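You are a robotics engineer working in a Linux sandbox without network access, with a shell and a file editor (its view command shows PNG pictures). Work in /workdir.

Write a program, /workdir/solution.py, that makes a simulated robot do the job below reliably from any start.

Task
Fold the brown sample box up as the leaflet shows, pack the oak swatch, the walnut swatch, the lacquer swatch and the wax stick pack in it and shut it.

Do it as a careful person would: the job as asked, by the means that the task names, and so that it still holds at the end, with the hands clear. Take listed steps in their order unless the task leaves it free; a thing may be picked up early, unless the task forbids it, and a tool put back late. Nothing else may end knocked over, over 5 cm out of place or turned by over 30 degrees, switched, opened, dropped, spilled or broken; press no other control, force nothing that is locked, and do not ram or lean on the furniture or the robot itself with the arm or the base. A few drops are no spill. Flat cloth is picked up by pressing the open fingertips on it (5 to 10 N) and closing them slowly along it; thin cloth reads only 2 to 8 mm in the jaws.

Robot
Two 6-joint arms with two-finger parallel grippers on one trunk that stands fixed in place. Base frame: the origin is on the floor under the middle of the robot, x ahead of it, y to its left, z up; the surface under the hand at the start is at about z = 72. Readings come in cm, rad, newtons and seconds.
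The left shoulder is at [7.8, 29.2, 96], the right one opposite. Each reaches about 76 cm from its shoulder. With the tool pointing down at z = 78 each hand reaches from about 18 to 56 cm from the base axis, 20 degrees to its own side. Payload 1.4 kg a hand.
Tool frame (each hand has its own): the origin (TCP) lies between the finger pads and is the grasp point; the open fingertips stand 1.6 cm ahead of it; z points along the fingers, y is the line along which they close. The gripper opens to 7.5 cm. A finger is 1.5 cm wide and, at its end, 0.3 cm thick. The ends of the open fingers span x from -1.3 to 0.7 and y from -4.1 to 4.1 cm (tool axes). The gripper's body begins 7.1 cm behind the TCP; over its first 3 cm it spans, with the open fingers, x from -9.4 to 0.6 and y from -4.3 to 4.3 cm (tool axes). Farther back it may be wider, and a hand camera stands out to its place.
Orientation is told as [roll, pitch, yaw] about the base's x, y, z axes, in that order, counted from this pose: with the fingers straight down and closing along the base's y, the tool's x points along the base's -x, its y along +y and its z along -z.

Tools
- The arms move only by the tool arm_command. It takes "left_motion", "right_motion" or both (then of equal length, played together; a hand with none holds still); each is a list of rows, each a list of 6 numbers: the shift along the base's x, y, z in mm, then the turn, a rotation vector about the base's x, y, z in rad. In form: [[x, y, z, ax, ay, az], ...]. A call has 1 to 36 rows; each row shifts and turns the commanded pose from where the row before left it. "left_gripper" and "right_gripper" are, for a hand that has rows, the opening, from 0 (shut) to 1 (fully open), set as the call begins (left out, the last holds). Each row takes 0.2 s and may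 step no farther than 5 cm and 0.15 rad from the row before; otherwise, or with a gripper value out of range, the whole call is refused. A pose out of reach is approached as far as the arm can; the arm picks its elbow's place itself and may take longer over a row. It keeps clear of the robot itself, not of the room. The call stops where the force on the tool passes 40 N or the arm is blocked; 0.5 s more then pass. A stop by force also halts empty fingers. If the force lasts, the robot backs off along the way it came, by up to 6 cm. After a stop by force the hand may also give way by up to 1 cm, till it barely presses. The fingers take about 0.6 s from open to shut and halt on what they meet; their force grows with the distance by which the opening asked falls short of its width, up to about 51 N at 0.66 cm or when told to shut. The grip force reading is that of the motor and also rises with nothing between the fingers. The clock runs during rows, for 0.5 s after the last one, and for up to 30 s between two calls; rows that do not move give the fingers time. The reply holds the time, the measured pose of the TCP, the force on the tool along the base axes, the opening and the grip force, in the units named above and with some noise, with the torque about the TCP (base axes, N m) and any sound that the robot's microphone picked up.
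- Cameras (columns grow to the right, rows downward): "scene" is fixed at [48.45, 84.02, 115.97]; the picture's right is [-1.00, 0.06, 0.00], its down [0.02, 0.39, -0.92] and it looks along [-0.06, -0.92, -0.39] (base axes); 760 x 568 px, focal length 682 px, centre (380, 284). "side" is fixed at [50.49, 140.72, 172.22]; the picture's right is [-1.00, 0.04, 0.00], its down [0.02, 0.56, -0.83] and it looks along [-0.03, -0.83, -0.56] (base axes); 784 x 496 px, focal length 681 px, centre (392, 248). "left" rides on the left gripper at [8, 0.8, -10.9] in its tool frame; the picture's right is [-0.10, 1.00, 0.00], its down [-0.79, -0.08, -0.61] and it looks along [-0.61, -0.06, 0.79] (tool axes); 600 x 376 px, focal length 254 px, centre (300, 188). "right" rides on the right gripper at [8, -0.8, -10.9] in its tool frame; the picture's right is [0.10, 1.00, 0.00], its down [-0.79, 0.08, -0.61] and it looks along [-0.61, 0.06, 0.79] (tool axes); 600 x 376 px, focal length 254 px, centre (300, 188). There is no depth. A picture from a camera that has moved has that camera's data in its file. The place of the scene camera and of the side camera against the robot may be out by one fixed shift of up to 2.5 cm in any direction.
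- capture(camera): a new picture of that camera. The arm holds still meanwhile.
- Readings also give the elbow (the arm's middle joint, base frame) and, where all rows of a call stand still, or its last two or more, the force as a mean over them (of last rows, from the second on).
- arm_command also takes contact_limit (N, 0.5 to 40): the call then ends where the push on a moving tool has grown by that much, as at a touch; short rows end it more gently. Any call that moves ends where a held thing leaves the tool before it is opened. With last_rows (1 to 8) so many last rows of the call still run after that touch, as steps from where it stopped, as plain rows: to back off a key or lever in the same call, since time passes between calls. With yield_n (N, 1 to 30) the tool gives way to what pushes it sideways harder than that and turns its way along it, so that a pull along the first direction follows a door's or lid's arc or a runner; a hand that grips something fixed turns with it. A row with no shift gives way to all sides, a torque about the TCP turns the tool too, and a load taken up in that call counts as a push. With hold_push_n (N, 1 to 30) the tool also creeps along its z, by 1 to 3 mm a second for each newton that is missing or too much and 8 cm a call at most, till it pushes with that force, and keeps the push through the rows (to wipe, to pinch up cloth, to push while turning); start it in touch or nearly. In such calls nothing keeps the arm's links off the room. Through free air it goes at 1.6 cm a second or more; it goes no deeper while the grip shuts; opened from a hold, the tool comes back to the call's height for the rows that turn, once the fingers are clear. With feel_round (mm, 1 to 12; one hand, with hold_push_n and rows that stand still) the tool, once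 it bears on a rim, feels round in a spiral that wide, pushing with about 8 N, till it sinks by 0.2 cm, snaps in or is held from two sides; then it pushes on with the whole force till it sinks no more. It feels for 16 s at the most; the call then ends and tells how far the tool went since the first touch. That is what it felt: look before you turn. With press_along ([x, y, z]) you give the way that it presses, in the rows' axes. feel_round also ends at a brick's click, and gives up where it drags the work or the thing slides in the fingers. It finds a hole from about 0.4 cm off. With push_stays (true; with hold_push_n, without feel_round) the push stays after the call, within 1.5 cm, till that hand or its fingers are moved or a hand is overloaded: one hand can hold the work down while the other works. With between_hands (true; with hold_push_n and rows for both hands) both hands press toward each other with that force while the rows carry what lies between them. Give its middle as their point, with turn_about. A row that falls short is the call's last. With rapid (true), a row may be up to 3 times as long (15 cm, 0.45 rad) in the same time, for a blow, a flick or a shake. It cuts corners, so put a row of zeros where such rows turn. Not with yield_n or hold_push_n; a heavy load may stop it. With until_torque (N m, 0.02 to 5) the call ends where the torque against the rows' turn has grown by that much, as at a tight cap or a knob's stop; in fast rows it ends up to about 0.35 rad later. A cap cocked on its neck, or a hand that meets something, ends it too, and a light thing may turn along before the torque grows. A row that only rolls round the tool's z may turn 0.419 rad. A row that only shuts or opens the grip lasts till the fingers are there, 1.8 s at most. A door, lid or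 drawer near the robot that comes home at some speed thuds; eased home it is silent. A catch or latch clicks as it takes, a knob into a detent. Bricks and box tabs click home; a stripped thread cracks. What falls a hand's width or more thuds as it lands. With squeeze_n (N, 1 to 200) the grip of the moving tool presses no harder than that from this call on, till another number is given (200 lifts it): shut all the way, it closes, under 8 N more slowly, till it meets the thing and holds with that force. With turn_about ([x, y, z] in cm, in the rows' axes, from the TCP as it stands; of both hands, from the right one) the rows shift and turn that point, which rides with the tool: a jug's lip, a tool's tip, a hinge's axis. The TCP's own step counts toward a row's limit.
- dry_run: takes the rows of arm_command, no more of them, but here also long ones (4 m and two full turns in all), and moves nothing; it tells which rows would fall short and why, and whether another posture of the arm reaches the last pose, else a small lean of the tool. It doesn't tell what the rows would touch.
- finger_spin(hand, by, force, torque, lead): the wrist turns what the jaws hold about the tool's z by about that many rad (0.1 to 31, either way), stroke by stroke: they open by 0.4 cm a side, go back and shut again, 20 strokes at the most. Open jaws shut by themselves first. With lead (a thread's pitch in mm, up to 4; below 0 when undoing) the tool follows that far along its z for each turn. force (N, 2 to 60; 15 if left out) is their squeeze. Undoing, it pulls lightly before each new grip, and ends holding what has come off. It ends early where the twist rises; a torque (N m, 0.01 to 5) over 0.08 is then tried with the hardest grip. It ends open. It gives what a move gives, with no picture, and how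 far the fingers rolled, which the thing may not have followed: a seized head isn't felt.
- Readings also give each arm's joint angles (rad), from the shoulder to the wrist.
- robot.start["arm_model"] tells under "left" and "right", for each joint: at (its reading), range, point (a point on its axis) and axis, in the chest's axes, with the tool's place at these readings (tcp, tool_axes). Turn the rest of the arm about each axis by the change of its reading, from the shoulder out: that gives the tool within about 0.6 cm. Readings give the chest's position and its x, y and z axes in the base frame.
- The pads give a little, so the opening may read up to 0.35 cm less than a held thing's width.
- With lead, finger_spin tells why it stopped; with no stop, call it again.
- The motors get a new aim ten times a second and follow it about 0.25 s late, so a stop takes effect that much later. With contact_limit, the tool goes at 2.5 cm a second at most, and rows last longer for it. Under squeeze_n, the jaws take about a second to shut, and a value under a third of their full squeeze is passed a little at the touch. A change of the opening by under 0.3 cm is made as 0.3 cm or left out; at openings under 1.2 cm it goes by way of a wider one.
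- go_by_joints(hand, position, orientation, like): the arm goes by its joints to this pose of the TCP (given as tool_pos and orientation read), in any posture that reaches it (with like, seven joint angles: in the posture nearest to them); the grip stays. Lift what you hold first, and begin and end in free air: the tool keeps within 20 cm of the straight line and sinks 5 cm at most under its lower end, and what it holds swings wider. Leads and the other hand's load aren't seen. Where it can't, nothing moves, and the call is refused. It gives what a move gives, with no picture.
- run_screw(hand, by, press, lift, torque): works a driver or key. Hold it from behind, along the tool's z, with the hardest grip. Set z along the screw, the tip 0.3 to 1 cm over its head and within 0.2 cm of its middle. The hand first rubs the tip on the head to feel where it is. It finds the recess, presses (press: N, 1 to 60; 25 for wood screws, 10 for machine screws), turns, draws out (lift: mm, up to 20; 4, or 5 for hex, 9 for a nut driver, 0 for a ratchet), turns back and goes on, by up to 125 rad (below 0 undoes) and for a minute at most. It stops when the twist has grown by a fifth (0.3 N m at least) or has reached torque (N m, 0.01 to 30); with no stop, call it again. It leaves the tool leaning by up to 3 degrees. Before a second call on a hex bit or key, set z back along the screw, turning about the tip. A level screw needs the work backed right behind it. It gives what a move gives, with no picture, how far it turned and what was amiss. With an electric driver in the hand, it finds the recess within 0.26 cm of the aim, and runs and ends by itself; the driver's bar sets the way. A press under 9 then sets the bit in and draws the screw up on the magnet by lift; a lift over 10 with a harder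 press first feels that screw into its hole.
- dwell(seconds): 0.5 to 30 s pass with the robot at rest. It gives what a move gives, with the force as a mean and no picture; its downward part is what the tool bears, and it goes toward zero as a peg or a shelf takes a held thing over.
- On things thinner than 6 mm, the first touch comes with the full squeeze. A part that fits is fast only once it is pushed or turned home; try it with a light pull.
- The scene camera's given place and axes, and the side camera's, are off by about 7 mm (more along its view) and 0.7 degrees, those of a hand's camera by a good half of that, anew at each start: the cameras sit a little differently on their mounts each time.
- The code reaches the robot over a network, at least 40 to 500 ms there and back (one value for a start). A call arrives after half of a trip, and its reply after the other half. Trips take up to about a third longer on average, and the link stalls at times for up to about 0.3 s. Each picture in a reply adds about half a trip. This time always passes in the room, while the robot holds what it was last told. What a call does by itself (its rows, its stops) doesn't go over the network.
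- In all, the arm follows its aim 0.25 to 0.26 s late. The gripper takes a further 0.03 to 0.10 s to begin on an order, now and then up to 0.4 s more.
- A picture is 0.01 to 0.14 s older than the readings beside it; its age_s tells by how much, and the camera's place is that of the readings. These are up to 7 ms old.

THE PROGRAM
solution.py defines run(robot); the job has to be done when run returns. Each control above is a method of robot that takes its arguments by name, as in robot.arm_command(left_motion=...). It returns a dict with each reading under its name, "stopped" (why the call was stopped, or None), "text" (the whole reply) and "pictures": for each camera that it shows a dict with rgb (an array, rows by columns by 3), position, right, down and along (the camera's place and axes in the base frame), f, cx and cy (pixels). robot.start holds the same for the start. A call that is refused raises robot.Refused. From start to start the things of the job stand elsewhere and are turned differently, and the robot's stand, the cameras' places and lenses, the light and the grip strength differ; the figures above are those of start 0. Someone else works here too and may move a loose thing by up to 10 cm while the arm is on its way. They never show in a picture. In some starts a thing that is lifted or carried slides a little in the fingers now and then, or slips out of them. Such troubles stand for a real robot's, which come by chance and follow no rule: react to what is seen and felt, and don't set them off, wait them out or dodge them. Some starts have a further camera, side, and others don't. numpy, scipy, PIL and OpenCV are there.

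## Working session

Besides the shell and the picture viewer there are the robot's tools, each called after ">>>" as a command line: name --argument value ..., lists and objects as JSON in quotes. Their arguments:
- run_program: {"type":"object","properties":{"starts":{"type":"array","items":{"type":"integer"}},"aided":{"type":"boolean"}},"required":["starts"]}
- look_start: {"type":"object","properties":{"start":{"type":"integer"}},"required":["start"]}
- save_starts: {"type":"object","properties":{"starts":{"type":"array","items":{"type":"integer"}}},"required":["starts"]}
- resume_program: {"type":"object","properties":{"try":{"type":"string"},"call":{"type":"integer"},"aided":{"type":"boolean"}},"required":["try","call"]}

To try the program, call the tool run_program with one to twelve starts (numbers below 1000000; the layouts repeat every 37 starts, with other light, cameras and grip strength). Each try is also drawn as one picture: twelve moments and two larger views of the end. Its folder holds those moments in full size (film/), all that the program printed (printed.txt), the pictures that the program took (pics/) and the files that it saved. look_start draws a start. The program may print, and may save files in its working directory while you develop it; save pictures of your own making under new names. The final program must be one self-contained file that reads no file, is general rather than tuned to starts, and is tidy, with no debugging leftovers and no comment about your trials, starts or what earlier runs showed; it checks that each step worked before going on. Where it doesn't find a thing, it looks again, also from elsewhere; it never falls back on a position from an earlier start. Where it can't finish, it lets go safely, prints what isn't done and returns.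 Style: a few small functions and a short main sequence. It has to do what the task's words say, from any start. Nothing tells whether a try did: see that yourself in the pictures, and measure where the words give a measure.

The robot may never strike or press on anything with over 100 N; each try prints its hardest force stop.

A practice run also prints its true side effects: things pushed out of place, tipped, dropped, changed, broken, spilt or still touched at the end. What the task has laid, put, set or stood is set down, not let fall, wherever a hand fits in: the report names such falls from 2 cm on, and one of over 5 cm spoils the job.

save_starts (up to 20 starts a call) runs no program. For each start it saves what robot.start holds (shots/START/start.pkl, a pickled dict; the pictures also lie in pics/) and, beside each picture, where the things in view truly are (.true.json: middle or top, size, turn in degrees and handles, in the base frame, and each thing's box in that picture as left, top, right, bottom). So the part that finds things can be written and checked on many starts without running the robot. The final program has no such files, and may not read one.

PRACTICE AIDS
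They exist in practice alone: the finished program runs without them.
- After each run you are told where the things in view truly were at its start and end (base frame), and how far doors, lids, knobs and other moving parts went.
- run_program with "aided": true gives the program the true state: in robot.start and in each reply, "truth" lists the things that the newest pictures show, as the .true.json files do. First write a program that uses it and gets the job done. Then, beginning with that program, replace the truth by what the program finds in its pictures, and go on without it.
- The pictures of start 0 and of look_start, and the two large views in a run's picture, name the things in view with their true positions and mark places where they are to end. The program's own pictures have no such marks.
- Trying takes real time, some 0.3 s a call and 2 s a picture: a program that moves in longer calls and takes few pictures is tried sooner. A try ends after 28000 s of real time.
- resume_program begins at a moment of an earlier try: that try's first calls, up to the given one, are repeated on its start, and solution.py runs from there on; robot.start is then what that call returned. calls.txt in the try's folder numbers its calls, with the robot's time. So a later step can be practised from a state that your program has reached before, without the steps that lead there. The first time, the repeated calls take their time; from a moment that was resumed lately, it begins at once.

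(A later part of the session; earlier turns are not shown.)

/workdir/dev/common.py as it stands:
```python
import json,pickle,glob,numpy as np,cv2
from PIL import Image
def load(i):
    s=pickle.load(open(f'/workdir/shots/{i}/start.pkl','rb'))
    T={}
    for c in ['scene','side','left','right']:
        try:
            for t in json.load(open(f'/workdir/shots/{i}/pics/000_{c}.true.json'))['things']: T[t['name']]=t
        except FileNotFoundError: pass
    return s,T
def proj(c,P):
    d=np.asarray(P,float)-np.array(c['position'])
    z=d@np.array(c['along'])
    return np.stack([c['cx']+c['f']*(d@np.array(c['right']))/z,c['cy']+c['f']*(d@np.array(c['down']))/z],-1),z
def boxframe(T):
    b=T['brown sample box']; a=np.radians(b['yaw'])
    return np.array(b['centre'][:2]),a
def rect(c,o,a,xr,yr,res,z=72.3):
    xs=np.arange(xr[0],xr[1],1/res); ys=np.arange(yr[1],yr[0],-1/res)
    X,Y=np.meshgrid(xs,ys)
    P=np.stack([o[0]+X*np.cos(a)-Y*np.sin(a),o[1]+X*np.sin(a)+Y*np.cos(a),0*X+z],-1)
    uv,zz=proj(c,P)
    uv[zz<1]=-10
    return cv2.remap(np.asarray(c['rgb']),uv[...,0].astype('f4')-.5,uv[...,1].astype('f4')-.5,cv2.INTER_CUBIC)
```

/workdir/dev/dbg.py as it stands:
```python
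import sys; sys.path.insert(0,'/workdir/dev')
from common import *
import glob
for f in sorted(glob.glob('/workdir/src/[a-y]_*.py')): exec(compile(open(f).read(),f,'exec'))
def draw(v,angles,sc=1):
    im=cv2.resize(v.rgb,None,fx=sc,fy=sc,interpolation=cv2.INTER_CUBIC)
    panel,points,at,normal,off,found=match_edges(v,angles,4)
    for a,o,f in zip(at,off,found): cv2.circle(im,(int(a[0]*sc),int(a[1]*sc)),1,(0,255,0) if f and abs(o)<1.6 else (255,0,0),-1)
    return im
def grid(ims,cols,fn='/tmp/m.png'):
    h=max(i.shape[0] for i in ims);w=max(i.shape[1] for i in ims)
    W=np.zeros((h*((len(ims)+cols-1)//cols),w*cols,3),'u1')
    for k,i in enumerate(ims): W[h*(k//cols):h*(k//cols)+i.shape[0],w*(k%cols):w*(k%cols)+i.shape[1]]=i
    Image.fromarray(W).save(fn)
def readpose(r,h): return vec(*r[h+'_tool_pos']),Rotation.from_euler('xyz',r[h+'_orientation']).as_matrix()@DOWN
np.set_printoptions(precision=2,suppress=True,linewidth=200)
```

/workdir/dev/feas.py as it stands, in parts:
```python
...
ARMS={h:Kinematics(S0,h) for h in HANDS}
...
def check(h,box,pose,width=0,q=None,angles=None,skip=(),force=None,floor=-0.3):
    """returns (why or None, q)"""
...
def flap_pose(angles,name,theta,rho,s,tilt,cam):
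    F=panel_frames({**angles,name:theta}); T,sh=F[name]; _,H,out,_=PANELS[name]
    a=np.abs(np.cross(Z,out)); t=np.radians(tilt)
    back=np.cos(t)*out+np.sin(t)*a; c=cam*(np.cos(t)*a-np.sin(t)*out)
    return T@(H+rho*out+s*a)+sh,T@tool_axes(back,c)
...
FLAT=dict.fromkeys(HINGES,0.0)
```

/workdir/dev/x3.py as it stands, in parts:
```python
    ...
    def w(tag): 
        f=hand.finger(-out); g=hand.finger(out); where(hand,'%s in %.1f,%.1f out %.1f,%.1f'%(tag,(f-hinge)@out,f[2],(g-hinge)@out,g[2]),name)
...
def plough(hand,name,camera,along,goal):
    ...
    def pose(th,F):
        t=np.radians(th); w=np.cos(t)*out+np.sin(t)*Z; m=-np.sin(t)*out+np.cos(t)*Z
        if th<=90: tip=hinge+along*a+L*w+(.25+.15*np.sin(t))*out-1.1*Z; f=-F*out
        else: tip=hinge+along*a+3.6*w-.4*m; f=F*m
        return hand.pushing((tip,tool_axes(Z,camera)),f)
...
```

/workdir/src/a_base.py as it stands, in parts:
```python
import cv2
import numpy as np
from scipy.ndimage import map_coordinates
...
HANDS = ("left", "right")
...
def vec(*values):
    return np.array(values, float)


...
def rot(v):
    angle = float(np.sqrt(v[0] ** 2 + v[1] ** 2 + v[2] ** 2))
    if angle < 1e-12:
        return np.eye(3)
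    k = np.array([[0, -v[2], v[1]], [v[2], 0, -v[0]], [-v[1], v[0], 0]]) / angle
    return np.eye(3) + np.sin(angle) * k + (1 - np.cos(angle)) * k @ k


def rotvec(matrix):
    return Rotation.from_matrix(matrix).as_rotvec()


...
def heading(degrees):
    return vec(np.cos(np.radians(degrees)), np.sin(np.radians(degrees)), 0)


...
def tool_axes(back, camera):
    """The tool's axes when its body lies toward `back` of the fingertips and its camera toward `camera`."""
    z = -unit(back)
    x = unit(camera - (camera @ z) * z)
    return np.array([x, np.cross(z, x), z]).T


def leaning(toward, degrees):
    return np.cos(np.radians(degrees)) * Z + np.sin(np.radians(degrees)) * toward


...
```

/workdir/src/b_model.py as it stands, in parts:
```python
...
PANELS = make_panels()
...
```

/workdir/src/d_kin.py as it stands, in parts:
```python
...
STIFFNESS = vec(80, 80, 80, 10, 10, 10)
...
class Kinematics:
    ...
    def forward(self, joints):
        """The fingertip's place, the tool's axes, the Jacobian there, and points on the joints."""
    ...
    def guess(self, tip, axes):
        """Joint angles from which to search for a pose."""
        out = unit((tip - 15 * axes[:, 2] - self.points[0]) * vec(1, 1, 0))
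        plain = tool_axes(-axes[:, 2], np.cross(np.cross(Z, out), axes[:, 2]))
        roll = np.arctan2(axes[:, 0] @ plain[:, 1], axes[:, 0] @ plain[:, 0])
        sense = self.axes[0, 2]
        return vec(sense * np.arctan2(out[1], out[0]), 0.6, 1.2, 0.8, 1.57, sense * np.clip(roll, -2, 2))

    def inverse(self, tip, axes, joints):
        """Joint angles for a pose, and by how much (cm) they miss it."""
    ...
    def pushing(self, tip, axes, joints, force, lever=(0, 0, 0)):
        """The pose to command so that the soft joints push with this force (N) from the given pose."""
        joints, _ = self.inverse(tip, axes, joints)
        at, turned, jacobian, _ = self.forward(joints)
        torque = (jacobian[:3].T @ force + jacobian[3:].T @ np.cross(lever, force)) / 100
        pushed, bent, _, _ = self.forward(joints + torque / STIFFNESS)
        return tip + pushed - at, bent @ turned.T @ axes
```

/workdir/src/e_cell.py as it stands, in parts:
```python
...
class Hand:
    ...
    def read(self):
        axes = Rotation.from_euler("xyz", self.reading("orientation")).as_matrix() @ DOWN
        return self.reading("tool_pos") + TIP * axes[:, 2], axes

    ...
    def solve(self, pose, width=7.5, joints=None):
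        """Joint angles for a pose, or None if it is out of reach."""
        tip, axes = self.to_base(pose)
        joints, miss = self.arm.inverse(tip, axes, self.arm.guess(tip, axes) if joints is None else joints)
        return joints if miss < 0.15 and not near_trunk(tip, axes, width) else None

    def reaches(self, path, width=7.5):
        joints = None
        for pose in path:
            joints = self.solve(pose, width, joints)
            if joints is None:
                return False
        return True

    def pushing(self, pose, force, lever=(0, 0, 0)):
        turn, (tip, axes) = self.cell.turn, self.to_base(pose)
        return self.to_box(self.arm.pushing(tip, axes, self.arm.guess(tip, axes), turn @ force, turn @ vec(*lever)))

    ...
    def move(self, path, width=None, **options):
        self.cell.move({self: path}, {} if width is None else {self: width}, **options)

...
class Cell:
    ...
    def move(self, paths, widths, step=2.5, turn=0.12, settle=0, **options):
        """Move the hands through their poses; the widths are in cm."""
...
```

>>> run_program --starts '[22]' --aided true

```text
start 22: the program ran to its end; ended at 21 s after 13 calls; force stops 0; side effects: none; picture: runs/022_start22/film.png
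truly, at the start (base frame, cm): brown sample box middle [38.3, -11.7, 72.1], turned -155.0 degrees; oak swatch middle [46.8, 19.5, 72.9], turned -75.0 degrees; brown sample box inside top [38.4, -11.9, 72.3], turned -155.0 degrees; walnut swatch middle [57.7, 21.5, 72.9], turned -71.0 degrees; lacquer swatch middle [54.5, 8.6, 72.9], turned -1.0 degrees; wax stick pack middle [65.0, 3.3, 72.9], turned -169.0 degrees; brown sample box back wall middle [42.6, -20.8, 72.1], turned to -0.0 degrees (shut 90.0, open 0.0); brown sample box right side middle [28.4, -16.4, 72.1], turned to 0.0 degrees (shut 90.0, open 0.0); brown sample box right back ear middle [32.7, -25.4, 72.1], turned to 0.0 degrees (shut 90.0, open 0.0); brown sample box front wall middle [34.0, -2.7, 72.1], turned to -0.0 degrees (shut 90.0, open 0.0); brown sample box left side middle [48.3, -7.0, 72.1], turned to 0.0 degrees (shut 90.0, open 0.0); brown sample box left back ear middle [52.5, -16.0, 72.1], turned to 0.0 degrees (shut 90.0, open 0.0); brown sample box right front ear middle [24.0, -7.2, 72.1], turned to -0.0 degrees (shut 90.0, open 0.0); brown sample box wall top middle [32.8, -0.2, 72.1], turned to -0.0 degrees (shut 90.0, open 0.0); brown sample box lid middle [46.7, -29.3, 72.1], turned to 0.0 degrees (shut 90.0, open 0.0); brown sample box right lid wing middle [37.8, -33.9, 72.1], turned to 0.0 degrees (shut 90.0, open 0.0)
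truly, at the end (base frame, cm): brown sample box middle [38.4, -11.6, 72.2], turned -155.0 degrees; oak swatch middle [46.8, 19.5, 72.9], turned -75.0 degrees; brown sample box inside top [38.5, -11.8, 72.3], turned -155.0 degrees; walnut swatch middle [57.7, 21.5, 72.9], turned -71.0 degrees; lacquer swatch middle [54.5, 8.6, 72.9], turned -1.0 degrees; wax stick pack middle [65.0, 3.3, 72.9], turned -169.0 degrees; brown sample box left side middle [48.4, -7.0, 72.7], turned to 12.5 degrees (shut 90.0, open 0.0); brown sample box left back ear middle [52.6, -16.0, 72.7], turned to 0.0 degrees (shut 90.0, open 0.0); brown sample box left front ear middle [44.0, 2.3, 72.7], turned to 0.0 degrees (shut 90.0, open 0.0); brown sample box back wall middle [42.7, -20.7, 72.2], turned to -0.0 degrees (shut 90.0, open 0.0); brown sample box front wall middle [34.2, -2.5, 72.2], turned to 0.0 degrees (shut 90.0, open 0.0); brown sample box wall top middle [33.0, -0.1, 72.2], turned to -0.0 degrees (shut 90.0, open 0.0); brown sample box left lid wing middle [55.9, -25.3, 72.2], turned to 0.0 degrees (shut 90.0, open 0.0); brown sample box inner wall middle [31.9, 2.3, 72.2], turned to -0.0 degrees (shut 90.0, open 0.0); brown sample box lid middle [46.8, -29.3, 72.1], turned to 0.0 degrees (shut 90.0, open 0.0); brown sample box right side middle [28.5, -16.3, 72.2], turned to 0.0 degrees (shut 90.0, open 0.0)
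truly, parts that move: brown sample box back wall turns from 90 (shut) to 0 (open) degrees: -0 at the start, -0 to -0 on the way, -0 at the end; brown sample box right side turns from 90 (shut) to 0 (open) degrees: 0 at the start, 0 to 0 on the way, 0 at the end; brown sample box right back ear turns from 90 (shut) to 0 (open) degrees: 0 at the start, 0 to 0 on the way, 0 at the end; brown sample box front wall turns from 90 (shut) to 0 (open) degrees: -0 at the start, -0 to -0 on the way, 0 at the end; brown sample box left side turns from 90 (shut) to 0 (open) degrees: 0 at the start, 0 to 27.4 on the way, 12.5 at the end; brown sample box left back ear turns from 90 (shut) to 0 (open) degrees: 0 at the start, 0 to 0 on the way, 0 at the end; brown sample box right front ear turns from 90 (shut) to 0 (open) degrees: -0 at the start, -0 to -0 on the way, -0 at the end; brown sample box wall top turns from 90 (shut) to 0 (open) degrees: -0 at the start, -0 to -0 on the way, -0 at the end
```

```bash
cd /workdir; cut -c1-200 $(dev/last)/log.txt
```

```text
--- round sideL 0.0 inset 2.3 reach True [3, 12, 20, 27, 35]
look 3 r [205,216] off [0.2,-0.7,0.1] [-4.0,2.8,1.4] boxerr [0.1,0.9] 1.4 sideL 0/0
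  trim 6 [-0.22,-0.18,0.35] [0.0,0.07,-0.1] [-0.2,0.5,-0.1]
  down in -1.8,-0.3 out 5.6,-0.7 8 r tip [-10.5,1.6,-0.5] w 7.45 g 0 F [4,0,21]  boxerr [0.1,0.9] 1.4
  shut in -1.1,-0.4 out 4.8,-0.6 9 r tip [-10.5,1.7,-0.5] w 5.93 g 15 F [2,0,21]  boxerr [-0.1,0.9] 1.4
  lean 3 in -1.4,-0.3 out 4.5,-0.1 10 r tip [-10.2,1.5,-0.2] w 5.89 g 14 F [-3,1,22] sideL=6 boxerr [-0.1,0.9] 1.4
  lean 12 in -1.7,-0.1 out 4.0,0.9 11 r tip [-9.8,1.5,0.4] w 5.81 g 11 F [-3,0,23] sideL=18 boxerr [-0.1,0.9] 1.4
  lean 20 in -1.8,0.0 out 3.6,1.7 12 r tip [-9.6,1.5,0.9] w 5.66 g 10 F [-3,0,23] sideL=27 boxerr [-0.1,0.9] 1.4
STOP 13 stopped in row 3 (right hand): the arm was blocked (hand on something outside); the commanded pose is now the measured one
 call last):
  File "solution.py", line 751, in run
    try: job(robot)
         ~~~^^^^^^^
  File "solution.py", line 814, in job
    compass_round(R,'sideL',Y,2,26,16,(3,12,20,27,35))
    ~~~~~~~~~~~~~^^^^^^^^^^^^^^^^^^^^^^^^^^^^^^^^^^^^^
  File "solution.py", line 774, in compass_round
    hand.move([c.pose(lean,hand.width,press)],turn=0.04,settle=1); w('lean %d'%lean)
    ~~~~~~~~~^^^^^^^^^^^^^^^^^^^^^^^^^^^^^^^^^^^^^^^^^^^^^^^^^^^^
  File "solution.py", line 499, in move
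    self.cell.move({self: path}, {} if width is None else {self: width}, **options)
    ~~~~~~~~~~~~~~^^^^^^^^^^^^^^^^^^^^^^^^^^^^^^^^^^^^^^^^^^^^^^^^^^^^^^^^^^^^^^^^^
  File "solution.py", line 594, in move
    raise Failed(self.reply["stopped"] or "a pose was out of reach")
<run_path>.Failed: stopped in row 3 (right hand): the arm was blocked (hand on something outside); the commanded pose is now the measured one

END sideL=12
```

```bash
cd /workdir; cat > dev/lag.py <<'EOF'
exec(open('/workdir/dev/dbg.py').read())
run=sys.argv[1]; st=int(run.split('start')[1]); S,_=load(st%37)
H=pickle.load(open(run+'/hist.pkl','rb'))
cmd={h:readpose(S,h) for h in HANDS}
for n,name,kw,r in H:
    if name!='arm_command': continue
    for h in HANDS:
        if h+'_motion' in kw:
            p,A=cmd[h]
            for row in kw[h+'_motion']: p=p+np.array(row[:3])/10; A=rot(row[3:])@A
            cmd[h]=p,A; m,B=readpose(r,h)
            if np.linalg.norm(p-m)>2 or r['stopped']: print(n,h,'lag',p-m,round(np.linalg.norm(p-m),1),'rot',round(np.linalg.norm(rotvec(A@B.T)),2),r[h+'_contact_force'],r['stopped'])
            if r['stopped']: cmd[h]=m,B
EOF
python3 dev/lag.py runs/022_start22;  python3 dev/lag.py runs/018_start34 | head -20; ls runs/017_start34 runs/016_start34
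```

```text
8 right lag [-3.37 -0.78 -6.57] 7.4 rot 0.12 [-4.0, -1.5, 21.1] None
9 right lag [-3.75 -0.85 -6.5 ] 7.6 rot 0.14 [-2.0, -0.9, 21.1] None
10 right lag [-5.41 -1.83 -6.46] 8.6 rot 0.19 [3.1, 0.8, 21.5] None
11 right lag [-7.58 -3.16 -6.77] 10.6 rot 0.29 [3.2, 1.2, 22.6] None
12 right lag [-9.46 -4.47 -7.38] 12.8 rot 0.37 [2.3, 1.5, 22.9] None
13 right lag [-12.83  -6.26  -9.69] 17.3 rot 0.54 [0.6, 0.7, 2.3] stopped in row 3 (right hand): the arm was blocked (hand on something outside); the commanded pose is now the measured one
runs/016_start34:
calls.txt
film
film.png
hist.pkl
log.txt
pics
printed.txt
shots.pkl
solution.py

runs/017_start34:
calls.txt
film
film.png
hist.pkl
log.txt
pics
printed.txt
shots.pkl
solution.pyTraceback (most recent call last):
  File "/workdir/dev/lag.py", line 5, in <module>
    for n,name,kw,r in H:
        ^^^^^^^^^^^
ValueError: not enough values to unpack (expected 4, got 2)
```

```bash
cd /workdir; python3 - <<'EOF'
s=open('src/d_kin.py').read()
old=s[s.index("        pushed, bent, _, _ = self.forward(joints + torque / STIFFNESS)"):]
new='''        pushed, bent, _, _ = self.forward(joints + torque / STIFFNESS)
        excess = max(np.linalg.norm(pushed - at) / 11.5, np.linalg.norm(rotvec(bent @ turned.T)) / 0.36, 1)
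        pushed, bent, _, _ = self.forward(joints + torque / STIFFNESS / excess)
        return tip + pushed - at, bent @ turned.T @ axes


'''
s=s.replace(old,new).replace('''so that the soft joints push with this force (N) from the given pose."""''','''so that the soft joints push with this force (N), or as much of it as they bear."""''')
open('src/d_kin.py','w').write(s)
s=open('dev/x3.py').read()
s=s.replace("hand.move([c.pose(lean,hand.width,press)],turn=0.04,settle=1); w('lean %d'%lean)","hand.move([c.pose(lean,hand.width-.2,press)],0,squeeze_n=squeeze if lean<15 else min(squeeze,10),turn=0.04,settle=2); w('lean %d'%lean)")
open('dev/x3.py','w').write(s)
EOF
dev/mk2 dev/x3.py
```

```text
(no output)
```

>>> run_program --starts '[22]' --aided true

```text
start 22: the program ran to its end; ended at 69 s after 50 calls; force stops 0; side effects: none; picture: runs/023_start22/film.png
truly, at the start (base frame, cm): brown sample box middle [38.3, -11.7, 72.1], turned -155.0 degrees; oak swatch middle [46.8, 19.5, 72.9], turned -75.0 degrees; brown sample box inside top [38.4, -11.9, 72.3], turned -155.0 degrees; walnut swatch middle [57.7, 21.5, 72.9], turned -71.0 degrees; lacquer swatch middle [54.5, 8.6, 72.9], turned -1.0 degrees; wax stick pack middle [65.0, 3.3, 72.9], turned -169.0 degrees; brown sample box back wall middle [42.6, -20.8, 72.1], turned to -0.0 degrees (shut 90.0, open 0.0); brown sample box right side middle [28.4, -16.4, 72.1], turned to 0.0 degrees (shut 90.0, open 0.0); brown sample box right back ear middle [32.7, -25.4, 72.1], turned to 0.0 degrees (shut 90.0, open 0.0); brown sample box front wall middle [34.0, -2.7, 72.1], turned to -0.0 degrees (shut 90.0, open 0.0); brown sample box left side middle [48.3, -7.0, 72.1],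 turned to 0.0 degrees (shut 90.0, open 0.0); brown sample box left back ear middle [52.5, -16.0, 72.1], turned to 0.0 degrees (shut 90.0, open 0.0); brown sample box right front ear middle [24.0, -7.2, 72.1], turned to -0.0 degrees (shut 90.0, open 0.0); brown sample box wall top middle [32.8, -0.2, 72.1], turned to -0.0 degrees (shut 90.0, open 0.0); brown sample box lid middle [46.7, -29.3, 72.1], turned to 0.0 degrees (shut 90.0, open 0.0); brown sample box right lid wing middle [37.8, -33.9, 72.1], turned to 0.0 degrees (shut 90.0, open 0.0)
truly, at the end (base frame, cm): brown sample box middle [38.3, -11.6, 72.1], turned -154.0 degrees; oak swatch middle [46.8, 19.5, 72.9], turned -75.0 degrees; brown sample box inside top [38.4, -11.7, 72.3], turned -154.0 degrees; walnut swatch middle [57.7, 21.5, 72.9], turned -71.0 degrees; lacquer swatch middle [54.5, 8.6, 72.9], turned -1.0 degrees; wax stick pack middle [65.0, 3.3, 72.9], turned -169.0 degrees; brown sample box left side middle [48.1, -6.9, 73.0], turned to 20.9 degrees (shut 90.0, open 0.0); brown sample box left back ear middle [52.4, -15.9, 73.0], turned to 0.0 degrees (shut 90.0, open 0.0); brown sample box left front ear middle [43.7, 2.3, 73.0], turned to 0.0 degrees (shut 90.0, open 0.0); brown sample box back wall middle [42.7, -20.6, 72.1], turned to 0.0 degrees (shut 90.0, open 0.0); brown sample box front wall middle [34.0, -2.5, 72.2], turned to 0.0 degrees (shut 90.0, open 0.0); brown sample box wall top middle [32.9, -0.1, 72.2], turned to -0.0 degrees (shut 90.0, open 0.0); brown sample box left lid wing middle [55.9, -25.2, 72.2], turned to 0.0 degrees (shut 90.0, open 0.0); brown sample box inner wall middle [31.7, 2.3, 72.2], turned to -0.0 degrees (shut 90.0, open 0.0); brown sample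 box lid middle [46.8, -29.2, 72.1], turned to -0.0 degrees (shut 90.0, open 0.0); brown sample box right side middle [28.4, -16.3, 72.2], turned to 0.1 degrees (shut 90.0, open 0.0)
truly, parts that move: brown sample box back wall turns from 90 (shut) to 0 (open) degrees: -0 at the start, -0 to -0 on the way, 0 at the end; brown sample box right side turns from 90 (shut) to 0 (open) degrees: 0 at the start, 0 to 0.1 on the way, 0.1 at the end; brown sample box right back ear turns from 90 (shut) to 0 (open) degrees: 0 at the start, 0 to 0 on the way, 0 at the end; brown sample box front wall turns from 90 (shut) to 0 (open) degrees: -0 at the start, -0 to -0 on the way, 0 at the end; brown sample box left side turns from 90 (shut) to 0 (open) degrees: 0 at the start, 0 to 47 on the way, 20.9 at the end; brown sample box left back ear turns from 90 (shut) to 0 (open) degrees: 0 at the start, 0 to 0 on the way, 0 at the end; brown sample box right front ear turns from 90 (shut) to 0 (open) degrees: -0 at the start, -0 to -0 on the way, -0 at the end; brown sample box wall top turns from 90 (shut) to 0 (open) degrees: -0 at the start, -0 to -0 on the way, -0 at the end
```

```bash
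cd /workdir; cut -c1-170 $(dev/last)/log.txt
```

```text
--- round sideL 0.0 inset 2.3 reach True [3, 12, 20, 27, 35]
look 3 r [206,217] off [0.2,-0.7,0.0] [-4.1,2.9,1.4] boxerr [0.1,1.0] 1.4 sideL 0/0
  trim 7 [-0.03,-0.22,0.07] [-0.04,-0.05,0.08] [-0.3,0.6,-0.1]
  down in -1.9,-0.4 out 5.6,-0.7 9 r tip [-10.5,1.7,-0.6] w 7.45 g 0 F [4,2,22]  boxerr [0.1,1.0] 1.4
  shut in -1.3,-0.4 out 4.8,-0.7 10 r tip [-10.4,1.7,-0.6] w 6.12 g 13 F [-1,0,22]  boxerr [-0.1,0.9] 1.4
  lean 3 in -1.6,-0.4 out 4.4,-0.2 11 r tip [-10.0,1.6,-0.3] w 6.08 g 12 F [-3,0,23] sideL=7 boxerr [-0.1,0.9] 1.4
  lean 12 in -1.9,-0.1 out 4.0,1.0 12 r tip [-9.7,1.6,0.4] w 5.97 g 15 F [-3,-1,23] sideL=19 boxerr [-0.1,0.9] 1.4
  lean 20 in -1.4,0.2 out 1.2,1.0 13 r tip [-8.6,1.7,0.6] w 2.7 g 0 F [1,-1,20] sideL=4 boxerr [-0.1,0.9] 1.4
look 17 r [153,178] off [0.3,-0.6,0.1] [-4.6,2.2,1.2] boxerr [0.0,0.8] 2.1 sideL 7/4
--- round sideL 7.35 inset 2.34 reach True [3, 10, 17, 24, 30, 35]
look 19 r [181,204] off [0.3,-0.6,0.0] [-4.2,2.3,1.3] boxerr [-0.0,0.8] 2.1 sideL 5/4
  trim 21 [0.12,0.04,-0.41] [0.02,0.06,-0.0] [0.1,-0.3,-0.1]
  down in -2.1,-0.4 out 5.3,-0.7 23 r tip [-10.3,1.8,-0.6] w 7.45 g 0 F [3,0,25] sideL=4 boxerr [-0.0,0.8] 2.1
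  shut in -1.3,-0.5 out 4.9,-0.7 24 r tip [-10.5,1.8,-0.6] w 6.19 g 8 F [-1,0,24] sideL=4 boxerr [-0.2,0.8] 2.1
  lean 3 in -1.6,-0.5 out 4.6,-0.2 25 r tip [-10.2,1.7,-0.3] w 6.19 g 7 F [-2,-1,25] sideL=8 boxerr [-0.2,0.8] 2.1
  lean 10 in -1.6,-0.3 out 4.3,0.7 26 r tip [-10.0,1.7,0.2] w 5.93 g 12 F [-3,0,25] sideL=17 boxerr [-0.2,0.8] 2.1
  lean 17 in -1.7,-0.0 out 3.9,1.6 27 r tip [-9.7,1.6,0.8] w 5.85 g 7 F [-2,0,23] sideL=26 boxerr [-0.2,0.8] 2.1
  lean 24 in -1.5,0.2 out 2.1,1.7 28 r tip [-9.0,1.7,0.9] w 3.91 g 0 F [0,-2,21] sideL=9 boxerr [-0.1,0.8] 2.1
  lean 30 in -1.0,0.4 out -1.0,0.4 29 r tip [-7.6,1.6,0.4] w 0.0 g 36 F [3,-2,21] sideL=9 boxerr [-0.5,0.8] 2.1
  close 0.0 in -1.4,0.3 out -1.4,0.3 30 r tip [-7.3,1.6,0.3] w 0.0 g 36 F [2,-1,20] sideL=9 boxerr [-0.5,0.8] 2.1
  close 0.0 in -1.4,0.3 out -1.4,0.3 31 r tip [-7.3,1.6,0.3] w 0.0 g 36 F [1,-1,20] sideL=9 boxerr [-0.5,0.8] 2.1
  close 0.0 in -1.4,0.3 out -1.4,0.3 32 r tip [-7.3,1.5,0.3] w 0.0 g 36 F [0,-2,19] sideL=9 boxerr [-0.5,0.8] 2.1
look 36 r [152,185] off [0.2,-0.6,-0.1] [-4.5,2.3,1.3] boxerr [0.0,0.9] 2.2 sideL 12/9
--- round sideL 12.02 inset 2.4 reach True [10, 20, 30, 35]
look 38 r [171,201] off [0.2,-0.6,-0.0] [-4.1,2.5,1.4] boxerr [-0.0,0.8] 2.3 sideL 11/9
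  trim 40 [0.0,-0.09,-0.23] [0.04,-0.1,-0.03] [0.1,-0.4,0.1]
  down in -2.1,-0.4 out 5.3,-0.8 42 r tip [-10.2,1.8,-0.6] w 7.45 g 0 F [4,-1,24] sideL=9 boxerr [-0.0,0.8] 2.3
  shut in -1.2,-0.5 out 4.8,-0.8 43 r tip [-10.4,1.8,-0.7] w 6.04 g 13 F [0,0,23] sideL=9 boxerr [-0.2,0.8] 2.3
  lean 10 in -1.7,-0.3 out 4.1,0.6 44 r tip [-9.9,1.5,0.2] w 5.93 g 7 F [-3,0,24] sideL=25 boxerr [-0.2,0.8] 2.3
  lean 20 in -1.6,0.1 out 3.5,1.8 45 r tip [-9.6,1.7,0.9] w 5.4 g 8 F [-2,0,21] sideL=36 boxerr [-0.0,0.8] 2.3
  lean 30 in -0.8,0.6 out 2.9,2.7 46 r tip [-9.7,1.6,1.7] w 4.26 g 14 F [-1,-1,16] sideL=40 boxerr [0.4,0.8] 2.3
  lean 35 in -1.1,0.6 out 2.4,3.0 47 r tip [-9.3,1.6,1.8] w 4.26 g 11 F [0,0,21] sideL=45 boxerr [0.4,0.8] 2.3
  close 3.1 in -1.1,0.6 out 2.3,3.0 48 r tip [-9.2,1.6,1.8] w 4.26 g 18 F [2,-1,21] sideL=46 boxerr [0.4,0.8] 2.3
  close 2.0 in -1.2,0.6 out 2.2,3.1 49 r tip [-9.2,1.5,1.8] w 4.26 g 18 F [0,0,19] sideL=47 boxerr [0.4,0.8] 2.3
STOP 50 stopped in row 3 (right hand): the arm was blocked (hand on something outside); the commanded pose is now the measured one
 line 753, in run
    try: job(robot)
         ~~~^^^^^^^
  File "solution.py", line 818, in job
    compass_round(R,'sideL',Y,2,26,9,(10,20,30,35),148)
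    ~~~~~~~~~~~~~^^^^^^^^^^^^^^^^^^^^^^^^^^^^^^^^^^^^^^
  File "solution.py", line 783, in compass_round
    hand.move([c.pose(lean,width,press)],max(width-.3,0),squeeze_n=20,settle=2); w('close %.1f'%width)
    ~~~~~~~~~^^^^^^^^^^^^^^^^^^^^^^^^^^^^^^^^^^^^^^^^^^^^^^^^^^^^^^^^^^^^^^^^^^
  File "solution.py", line 501, in move
    self.cell.move({self: path}, {} if width is None else {self: width}, **options)
    ~~~~~~~~~~~~~~^^^^^^^^^^^^^^^^^^^^^^^^^^^^^^^^^^^^^^^^^^^^^^^^^^^^^^^^^^^^^^^^^
  File "solution.py", line 596, in move
    raise Failed(self.reply["stopped"] or "a pose was out of reach")
<run_path>.Failed: stopped in row 3 (right hand): the arm was blocked (hand on something outside); the commanded pose is now the measured one

END sideL=23
```

```bash
cd /workdir
grep -n -i -E "drag|slide|box" runs/018_start34/log.txt | head -12 | cut -c1-200
cat > /tmp/p.py <<'EOF'
exec(open('/workdir/dev/feas.py').read())
TRAY={**FLAT,**dict.fromkeys(['sideR','sideL','fearR','fearL','front','top','inner','bearR','bearL'],90.)}
def lid(psi): return {**TRAY,'back':50+(psi-50)*.55,'lid':(psi-50)*.45}
import itertools
def best(h,box,name):
    res=[]
    ths=list(range(0,166,15))
    for tilt,cam in itertools.product((0,30,55,75,90),(1,-1)):
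        if name=='tuck': opts=[(t,0) for t in {tilt,-tilt} if tilt<75]
        else: opts=[(tilt,3.8 if tilt>40 else 1.5)]
        for t,s in opts:
            row=[]
            for th in ths:
                ok=[]
                for psi in (40,60,80,100,120):
                    a={**lid(psi),name:th}
                    why,q=check(h,box,flap_pose(a,name,th,2.5,s,t,cam),.3,None,a,skip=(name,))
                    if why is None: ok.append(psi)
                row.append(ok)
            n=sum(bool(r) for r in row)
            res.append((n,t,cam,' '.join('%d-%d'%(r[0]/10,r[-1]/10) if r else '.' for r in row)))
    return sorted(res,reverse=True)[:2]
for box in ((38,-12,-155),(38,-10,-185),(36,-5,-140)):
  print(box)
  for name in ('wingR','wingL','tuck'):
    for h in HANDS:
      for r in best(h,box,name): print(' ',name,h,*r)
EOF
time python3 /tmp/p.py
```

```text
35: box [0.0,0.0,0.2] 0.0 0 rfe=-1 rs=72 fw=1 ls=1
38: box [0.0,0.0,0.2] 0.0 0 rfe=-1 rs=72 fw=1 ls=1
40: box [0.0,0.0,0.2] 0.0 0 rfe=-1 rs=72 fw=1 ls=1
43: box [0.0,0.0,0.2] 0.0 0 rfe=-1 rs=72 fw=1 ls=1
45: box [0.0,0.0,0.2] 0.0 0 rfe=-1 rs=72 fw=1 ls=1
47: box [0.0,0.0,0.2] 0.0 0 rfe=-1 rs=62 fw=1 ls=1
49: box [0.92,-0.09,0.2] 1.0 0 rfe=-1 rs=54 fw=1 ls=1
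51: box [2.68,-0.19,0.2] 3.0 0 rfe=-1 rs=54 fw=1 ls=1
52:rest box [2.68,-0.19,0.2] 3.0 0 rfe=-1 rs=58 fw=1 ls=1
55: box [0.36,0.05,0.1] 1.0 0 rfe=-1 rs=58 fw=1 lfe=1 ls=1
57: box [1.92,0.08,0.1] 3.0 0 rfe=-1 rs=58 fw=1 lfe=1 ls=1
59: box [3.6,-0.18,0.2] 4.0 0 rfe=-1 rs=57 fw=1 lfe=1 ls=1
(38, -12, -155)
  wingR left 8 55 -1 . 10-10 10-10 10-10 10-10 10-12 10-12 10-12 10-12 . . .
  wingR left 8 0 -1 . . . 6-6 6-8 6-8 6-8 6-8 6-8 6-8 8-8 .
  wingR right 9 55 -1 4-10 4-10 4-10 4-10 4-10 4-10 4-10 4-8 4-8 . . .
  wingR right 9 30 -1 4-6 4-4 4-4 4-6 4-8 4-8 4-8 4-6 4-6 . . .
  wingL left 8 55 -1 . 12-12 12-12 12-12 10-12 10-12 10-12 10-12 10-12 . . .
  wingL left 8 30 -1 . . 12-12 10-12 10-12 8-12 8-12 8-12 8-10 8-10 . .
  wingL right 5 90 1 . . . 10-10 8-12 8-12 8-12 8-12 . . . .
  wingL right 5 75 1 . . . . . 8-10 6-12 8-12 10-12 12-12 . .
  tuck left 11 30 1 12-12 10-12 10-12 8-12 8-10 6-10 6-8 4-8 4-6 4-6 4-4 .
  tuck left 11 0 1 12-12 10-12 10-12 8-12 8-10 6-10 6-8 4-8 4-6 4-6 4-6 .
  tuck right 10 0 1 8-12 6-10 6-10 4-8 4-8 4-8 4-6 4-6 4-4 4-4 . .
  tuck right 9 30 1 4-12 4-12 4-12 4-12 4-10 4-10 4-8 4-6 4-4 . . .
(38, -10, -185)
  wingR left 9 55 -1 10-10 8-10 8-10 8-10 8-12 8-12 8-12 8-12 10-12 . . .
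  wingR left 6 30 -1 . . . . 6-10 6-10 6-10 8-12 8-10 10-10 . .
  wingR right 9 75 1 . 8-12 8-12 6-12 6-12 4-10 4-10 4-10 4-10 4-10 . .
  wingR right 9 55 -1 8-10 6-10 4-10 4-10 4-8 4-6 4-6 4-6 4-4 . . .
  wingL left 6 0 -1 . . . . . 8-8 6-8 6-8 4-8 4-8 4-10 .
  wingL left 5 55 -1 . . . . 12-12 12-12 10-12 10-12 10-12 . . .
  wingL right 8 90 1 4-10 4-8 4-8 4-10 4-10 4-10 4-10 6-10 . . . .
  wingL right 7 75 1 . . . 4-6 4-8 4-8 4-8 4-10 6-10 8-10 . .
  tuck left 11 30 1 10-12 10-12 8-12 8-12 6-10 6-10 4-8 4-8 4-6 4-4 4-4 .
  tuck left 11 0 1 12-12 12-12 10-12 10-12 8-12 6-10 6-8 4-8 4-6 4-6 4-4 .
  tuck right 9 55 1 4-12 4-12 4-12 4-10 4-10 4-8 4-8 4-6 4-4 . . .
  tuck right 9 30 1 4-12 4-10 4-10 4-8 4-8 4-6 4-6 4-6 4-4 . . .
(36, -5, -140)
  wingR left 8 0 -1 . . . 6-8 6-8 4-8 4-8 4-8 4-8 6-8 6-8 .
  wingR left 6 55 -1 . 10-10 10-10 . . 8-10 8-12 8-12 8-12 . . .
  wingR right 9 55 -1 4-10 4-10 4-10 4-8 4-8 4-10 4-10 4-8 6-8 . . .
  wingR right 9 30 -1 4-10 4-8 4-6 4-6 4-8 4-10 4-8 4-8 4-6 . . .
  wingL left 9 0 -1 . . 8-8 6-8 6-8 4-8 4-8 4-8 4-8 6-8 6-8 .
  wingL left 8 55 -1 . 10-12 10-12 10-12 10-12 8-12 8-12 8-12 8-12 . . .
  wingL right 5 0 -1 . . . . . . 4-6 4-8 4-8 4-8 4-6 .
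  wingL right 4 90 1 . . . . 10-10 10-12 8-12 8-12 . . . .
  tuck left 11 30 1 10-12 10-12 8-12 8-12 6-10 6-10 4-8 4-6 4-6 4-4 4-4 .
  tuck left 11 0 1 10-12 10-12 8-12 8-12 6-10 6-10 4-8 4-6 4-6 4-4 4-4 .
  tuck right 10 30 1 6-12 4-12 4-12 4-12 4-10 4-10 4-8 4-6 4-4 4-4 . .
  tuck right 10 0 1 10-12 8-10 6-10 4-10 4-8 4-8 4-6 4-6 4-4 4-4 . .
real	1m16.521s
user	1m11.622s
sys	0m0.202s
```

```bash
cd /workdir
cat > /tmp/p.py <<'EOF'
exec(open('/workdir/dev/feas.py').read())
import itertools
def pinch_ok(h,box,name,cam,along):
    _,H,out,_=PANELS[name]; piv=H-2.3*out+along*Y
    n=0;q=None
    for lean,w in ((-3.5,7.5),(10,6),(20,6),(27,5.5),(33,5)):
        ax=tool_axes(leaning(-out,lean),cam*Y); lever=-(w/2+.15)*ax[:,1]*np.sign(ax[:,1]@out)
        why,q=check(h,box,(piv-lever,ax),w,q,force=-24*Z)
        if why: break
        n=lean
    return n
for i in range(37):
    s,T=load(i); b=T['brown sample box']; box=(*b['centre'][:2],b['yaw']); line='%2d %3.0f %3.0f %4.0f'%(i,*box)
    for name in ('sideR','sideL'):
        p=max(pinch_ok(h,box,name,c,a) for h in HANDS for c in (1,-1) for a in (-5,0,5))
        g=set()
        for h,t,c,sv in itertools.product(HANDS,(-45,-25,0,25),(1,-1),(-4,4)):
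            if h[0] in g: continue
            if check(h,box,flap_pose(FLAT,name,50,2.8,sv,t,c),2.5)[0] is None and check(h,box,flap_pose(FLAT,name,75,2.8,sv,t,c),.3)[0] is None: g.add(h[0])
        line+=' %s p%2d g%-2s'%(name[-1],p,''.join(sorted(g)))
    line+=' items'
    for n in ('oak swatch','walnut swatch','lacquer swatch','wax stick pack'):
        if n not in T: line+=' ?'; continue
        t=T[n]; best=99
        for h,k,lean in itertools.product(HANDS,range(4),(0,15,30,38,45)):
            if lean>=best: continue
            d=heading(t['yaw']+90*k)
            if check(h,(0,0,0),(vec(*t['centre'][:2],.7)+1.2*d*(lean>30),tool_axes(leaning(d,lean),d)),7)[0] is None: best=lean
        c=t['centre']; inway=20<c[0]<55 and c[1]<9
        line+=' %2d%s'%(best,'*' if inway else ' ')
        if best==99: line+='(%.0f,%.0f)'%tuple(c[:2])
    print(line,flush=True)
EOF
time python3 /tmp/p.py
```

```text
 0  30 -16 -151 R p 0 g   L p33 gl  items  0   0   0   0 
 1  34 -20 -125 R p33 gr  L p33 glr items 30   0*  0*  0*
 2  42 -24 -161 R p33 gr  L p33 g   items 30   0*  0  45 
 3  41 -13 -169 R p33 glr L p33 g   items  0  45  30  99 (74,14)
 4  47 -16 -135 R p33 glr L p33 gl  items 38  99 (76,14) 38   0 
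 5  50 -29 -138 R p33 gr  L p33 g   items  0* 30  30   0*
 6  42 -16 -112 R p33 gr  L p33 glr items  0   0   0* 30 
 7  42 -21  -70 R p33 gr  L p33 glr items  0*  0   0   0*
 8  34 -25 -122 R p33 gr  L p33 glr items  0* 99 (70,6)  0*  0 
 9  44 -24 -134 R p33 gr  L p33 gl  items  0   0  15* 38 
10  39 -22 -141 R p33 gr  L p33 gl  items  0* 30  15  38 
11  36 -16 -129 R p33 gr  L p33 gl  items  0   0   0* 15 
12  38  -0 -144 R p33 gr  L p33 gl  items 99 (78,22) 30   0  30 
13  42 -23 -103 R p33 gr  L p33 glr items  0   0   0* 30 
14  31 -10 -123 R p33 gr  L p33 gl  items  0  45  30  38 
15  46 -17 -168 R p33 glr L p33 g   items 30   0   0  99 (74,14)
16  37  -4 -167 R p33 g   L p33 gl  items  0  30  30  30 
17  38 -12 -134 R p33 gr  L p33 gl  items  0   0  99 (75,20) 38 
18  38  -3 -148 R p33 gr  L p33 gl  items  0  45  38  30 
19  29 -23 -129 R p 0 g   L p33 glr items  0   0  45  30 
20  39 -19 -139 R p33 gr  L p33 gl  items 30   0   0*  0 
21  30 -10 -147 R p 0 g   L p33 gl  items  0   0  15   0 
22  38 -12 -155 R p33 gr  L p33 gl  items  0   0   0* 45 
23  36 -27 -140 R p33 gr  L p33 glr items  0*  0*  0* 38 
24  44 -16  -94 R p33 gr  L p33 glr items  0   0  15   0*
25  38 -24 -118 R p33 gr  L p33 glr items  0*  0   0   0*
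26  30  -8 -135 R p 0 g   L p33 gl  items  0   0  38  45 
27  36 -17 -157 R p33 g   L p33 gl  items  0* 30   0   0 
28  28  -7 -150 R p 0 g   L p33 gl  items 30   0*  0   0 
29  42 -20 -107 R p33 gr  L p33 glr items  0*  0   0*  0 
30  41 -22  -77 R p33 gr  L p33 glr items  0   0*  0   0*
31  35   1 -151 R p33 g   L p33 gl  items 38   0   0  30 
32  45 -26 -107 R p33 gr  L p33 glr items  0* 30  15   0 
33  47 -24 -119 R p33 gr  L p33 glr items  0*  0  15   0 
34  45 -13 -132 R p33 glr L p33 gl  items 15  45  38  99 (71,6)
35  46 -18 -139 R p33 glr L p33 gl  items 38  38  15* 15 
36  43 -22 -143 R p33 gr  L p33 gl  items  0   0   0*  0 
real	0m29.723s
user	0m29.628s
sys	0m0.152s
```

```bash
cd /workdir
python3 - <<'EOF'
s=open('src/a_base.py').read()
s=s.replace("import cv2\n","from itertools import product\n\nimport cv2\n",1)
open('src/a_base.py','w').write(s)
s=open('src/e_cell.py').read()
old=s[s.index('    def reaches(self'):s.index('    def pushing(self')]
new='''    def reaches(self, path, width=7.5):
        """Whether the hand can follow these poses with a little room to spare."""
        joints, (low, high) = None, self.arm.limits.T
        for pose in path:
            joints = self.solve(pose, width + 0.6, joints)
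            if joints is None or np.minimum(joints - low, high - joints).min() < 0.04 or joints[2] > 2.7:
                return False
        return True

'''
s=s.replace(old,new)
open('src/e_cell.py','w').write(s)
EOF
python3 - <<'EOF'
exec(open('/workdir/dev/feas.py').read())
A=ARMS['right']
for r in (20,25,30,36,42,45,46,47,48):
    tip=vec(6+r,-30,72)
    for cam in (180,90):
        ax=tool_axes(Z,heading(cam)); q,m=A.inverse(tip,ax,A.guess(tip,ax)); print(r,cam,q,round(m,2))
for r in (55,60,65,68,70):
    tip=vec(6+r,-30,73); ax=tool_axes(leaning(-X,45),-X); q,m=A.inverse(tip,ax,A.guess(tip,ax)); print(r,q,round(m,2))
print(A.limits.T)
EOF
```

```text
20 180 [0.   0.42 2.48 0.23 1.57 0.  ] 0.01
20 90 [-0.22  0.34  2.65  0.15  1.57  1.36] 0.0
25 180 [0.   0.54 2.26 0.34 1.57 0.  ] 0.0
25 90 [-0.17  0.45  2.44  0.25  1.57  1.4 ] 0.01
30 180 [0.   0.66 2.02 0.46 1.57 0.  ] 0.01
30 90 [-0.14  0.56  2.22  0.36  1.57  1.43] 0.0
36 180 [0.   0.82 1.7  0.62 1.57 0.  ] 0.0
36 90 [-0.12  0.7   1.93  0.51  1.57  1.45] 0.01
42 180 [0.   1.01 1.31 0.82 1.57 0.  ] 0.0
42 90 [-0.1   0.87  1.59  0.68  1.57  1.47] 0.0
45 180 [0.   1.14 1.05 0.95 1.57 0.  ] 0.0
45 90 [-0.1   0.97  1.4   0.77  1.57  1.47] 0.0
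46 180 [0.   1.19 0.95 1.   1.57 0.  ] 0.01
46 90 [-0.09  1.01  1.32  0.81  1.57  1.48] 0.0
47 180 [0.   1.25 0.83 1.06 1.57 0.  ] 0.01
47 90 [-0.09  1.04  1.25  0.85  1.57  1.48] 0.0
48 180 [0.   1.33 0.67 1.14 1.57 0.  ] 0.01
48 90 [-0.09  1.09  1.16  0.89  1.57  1.48] 0.0
55 [ 0.    0.89  1.73 -0.27  1.57  0.  ] 0.02
60 [ 0.    1.04  1.41 -0.1   1.57  0.  ] 0.01
65 [0.   1.24 0.99 0.12 1.57 0.  ] 0.0
68 [0.   1.45 0.55 0.35 1.57 0.  ] 0.01
70 [0.   1.68 0.09 0.56 1.57 0.  ] 1.16
[[-2.58 -1.54  0.03 -1.54  0.03 -2.06]
 [ 3.02  2.06  3.05  1.54  3.11  2.06]]
```

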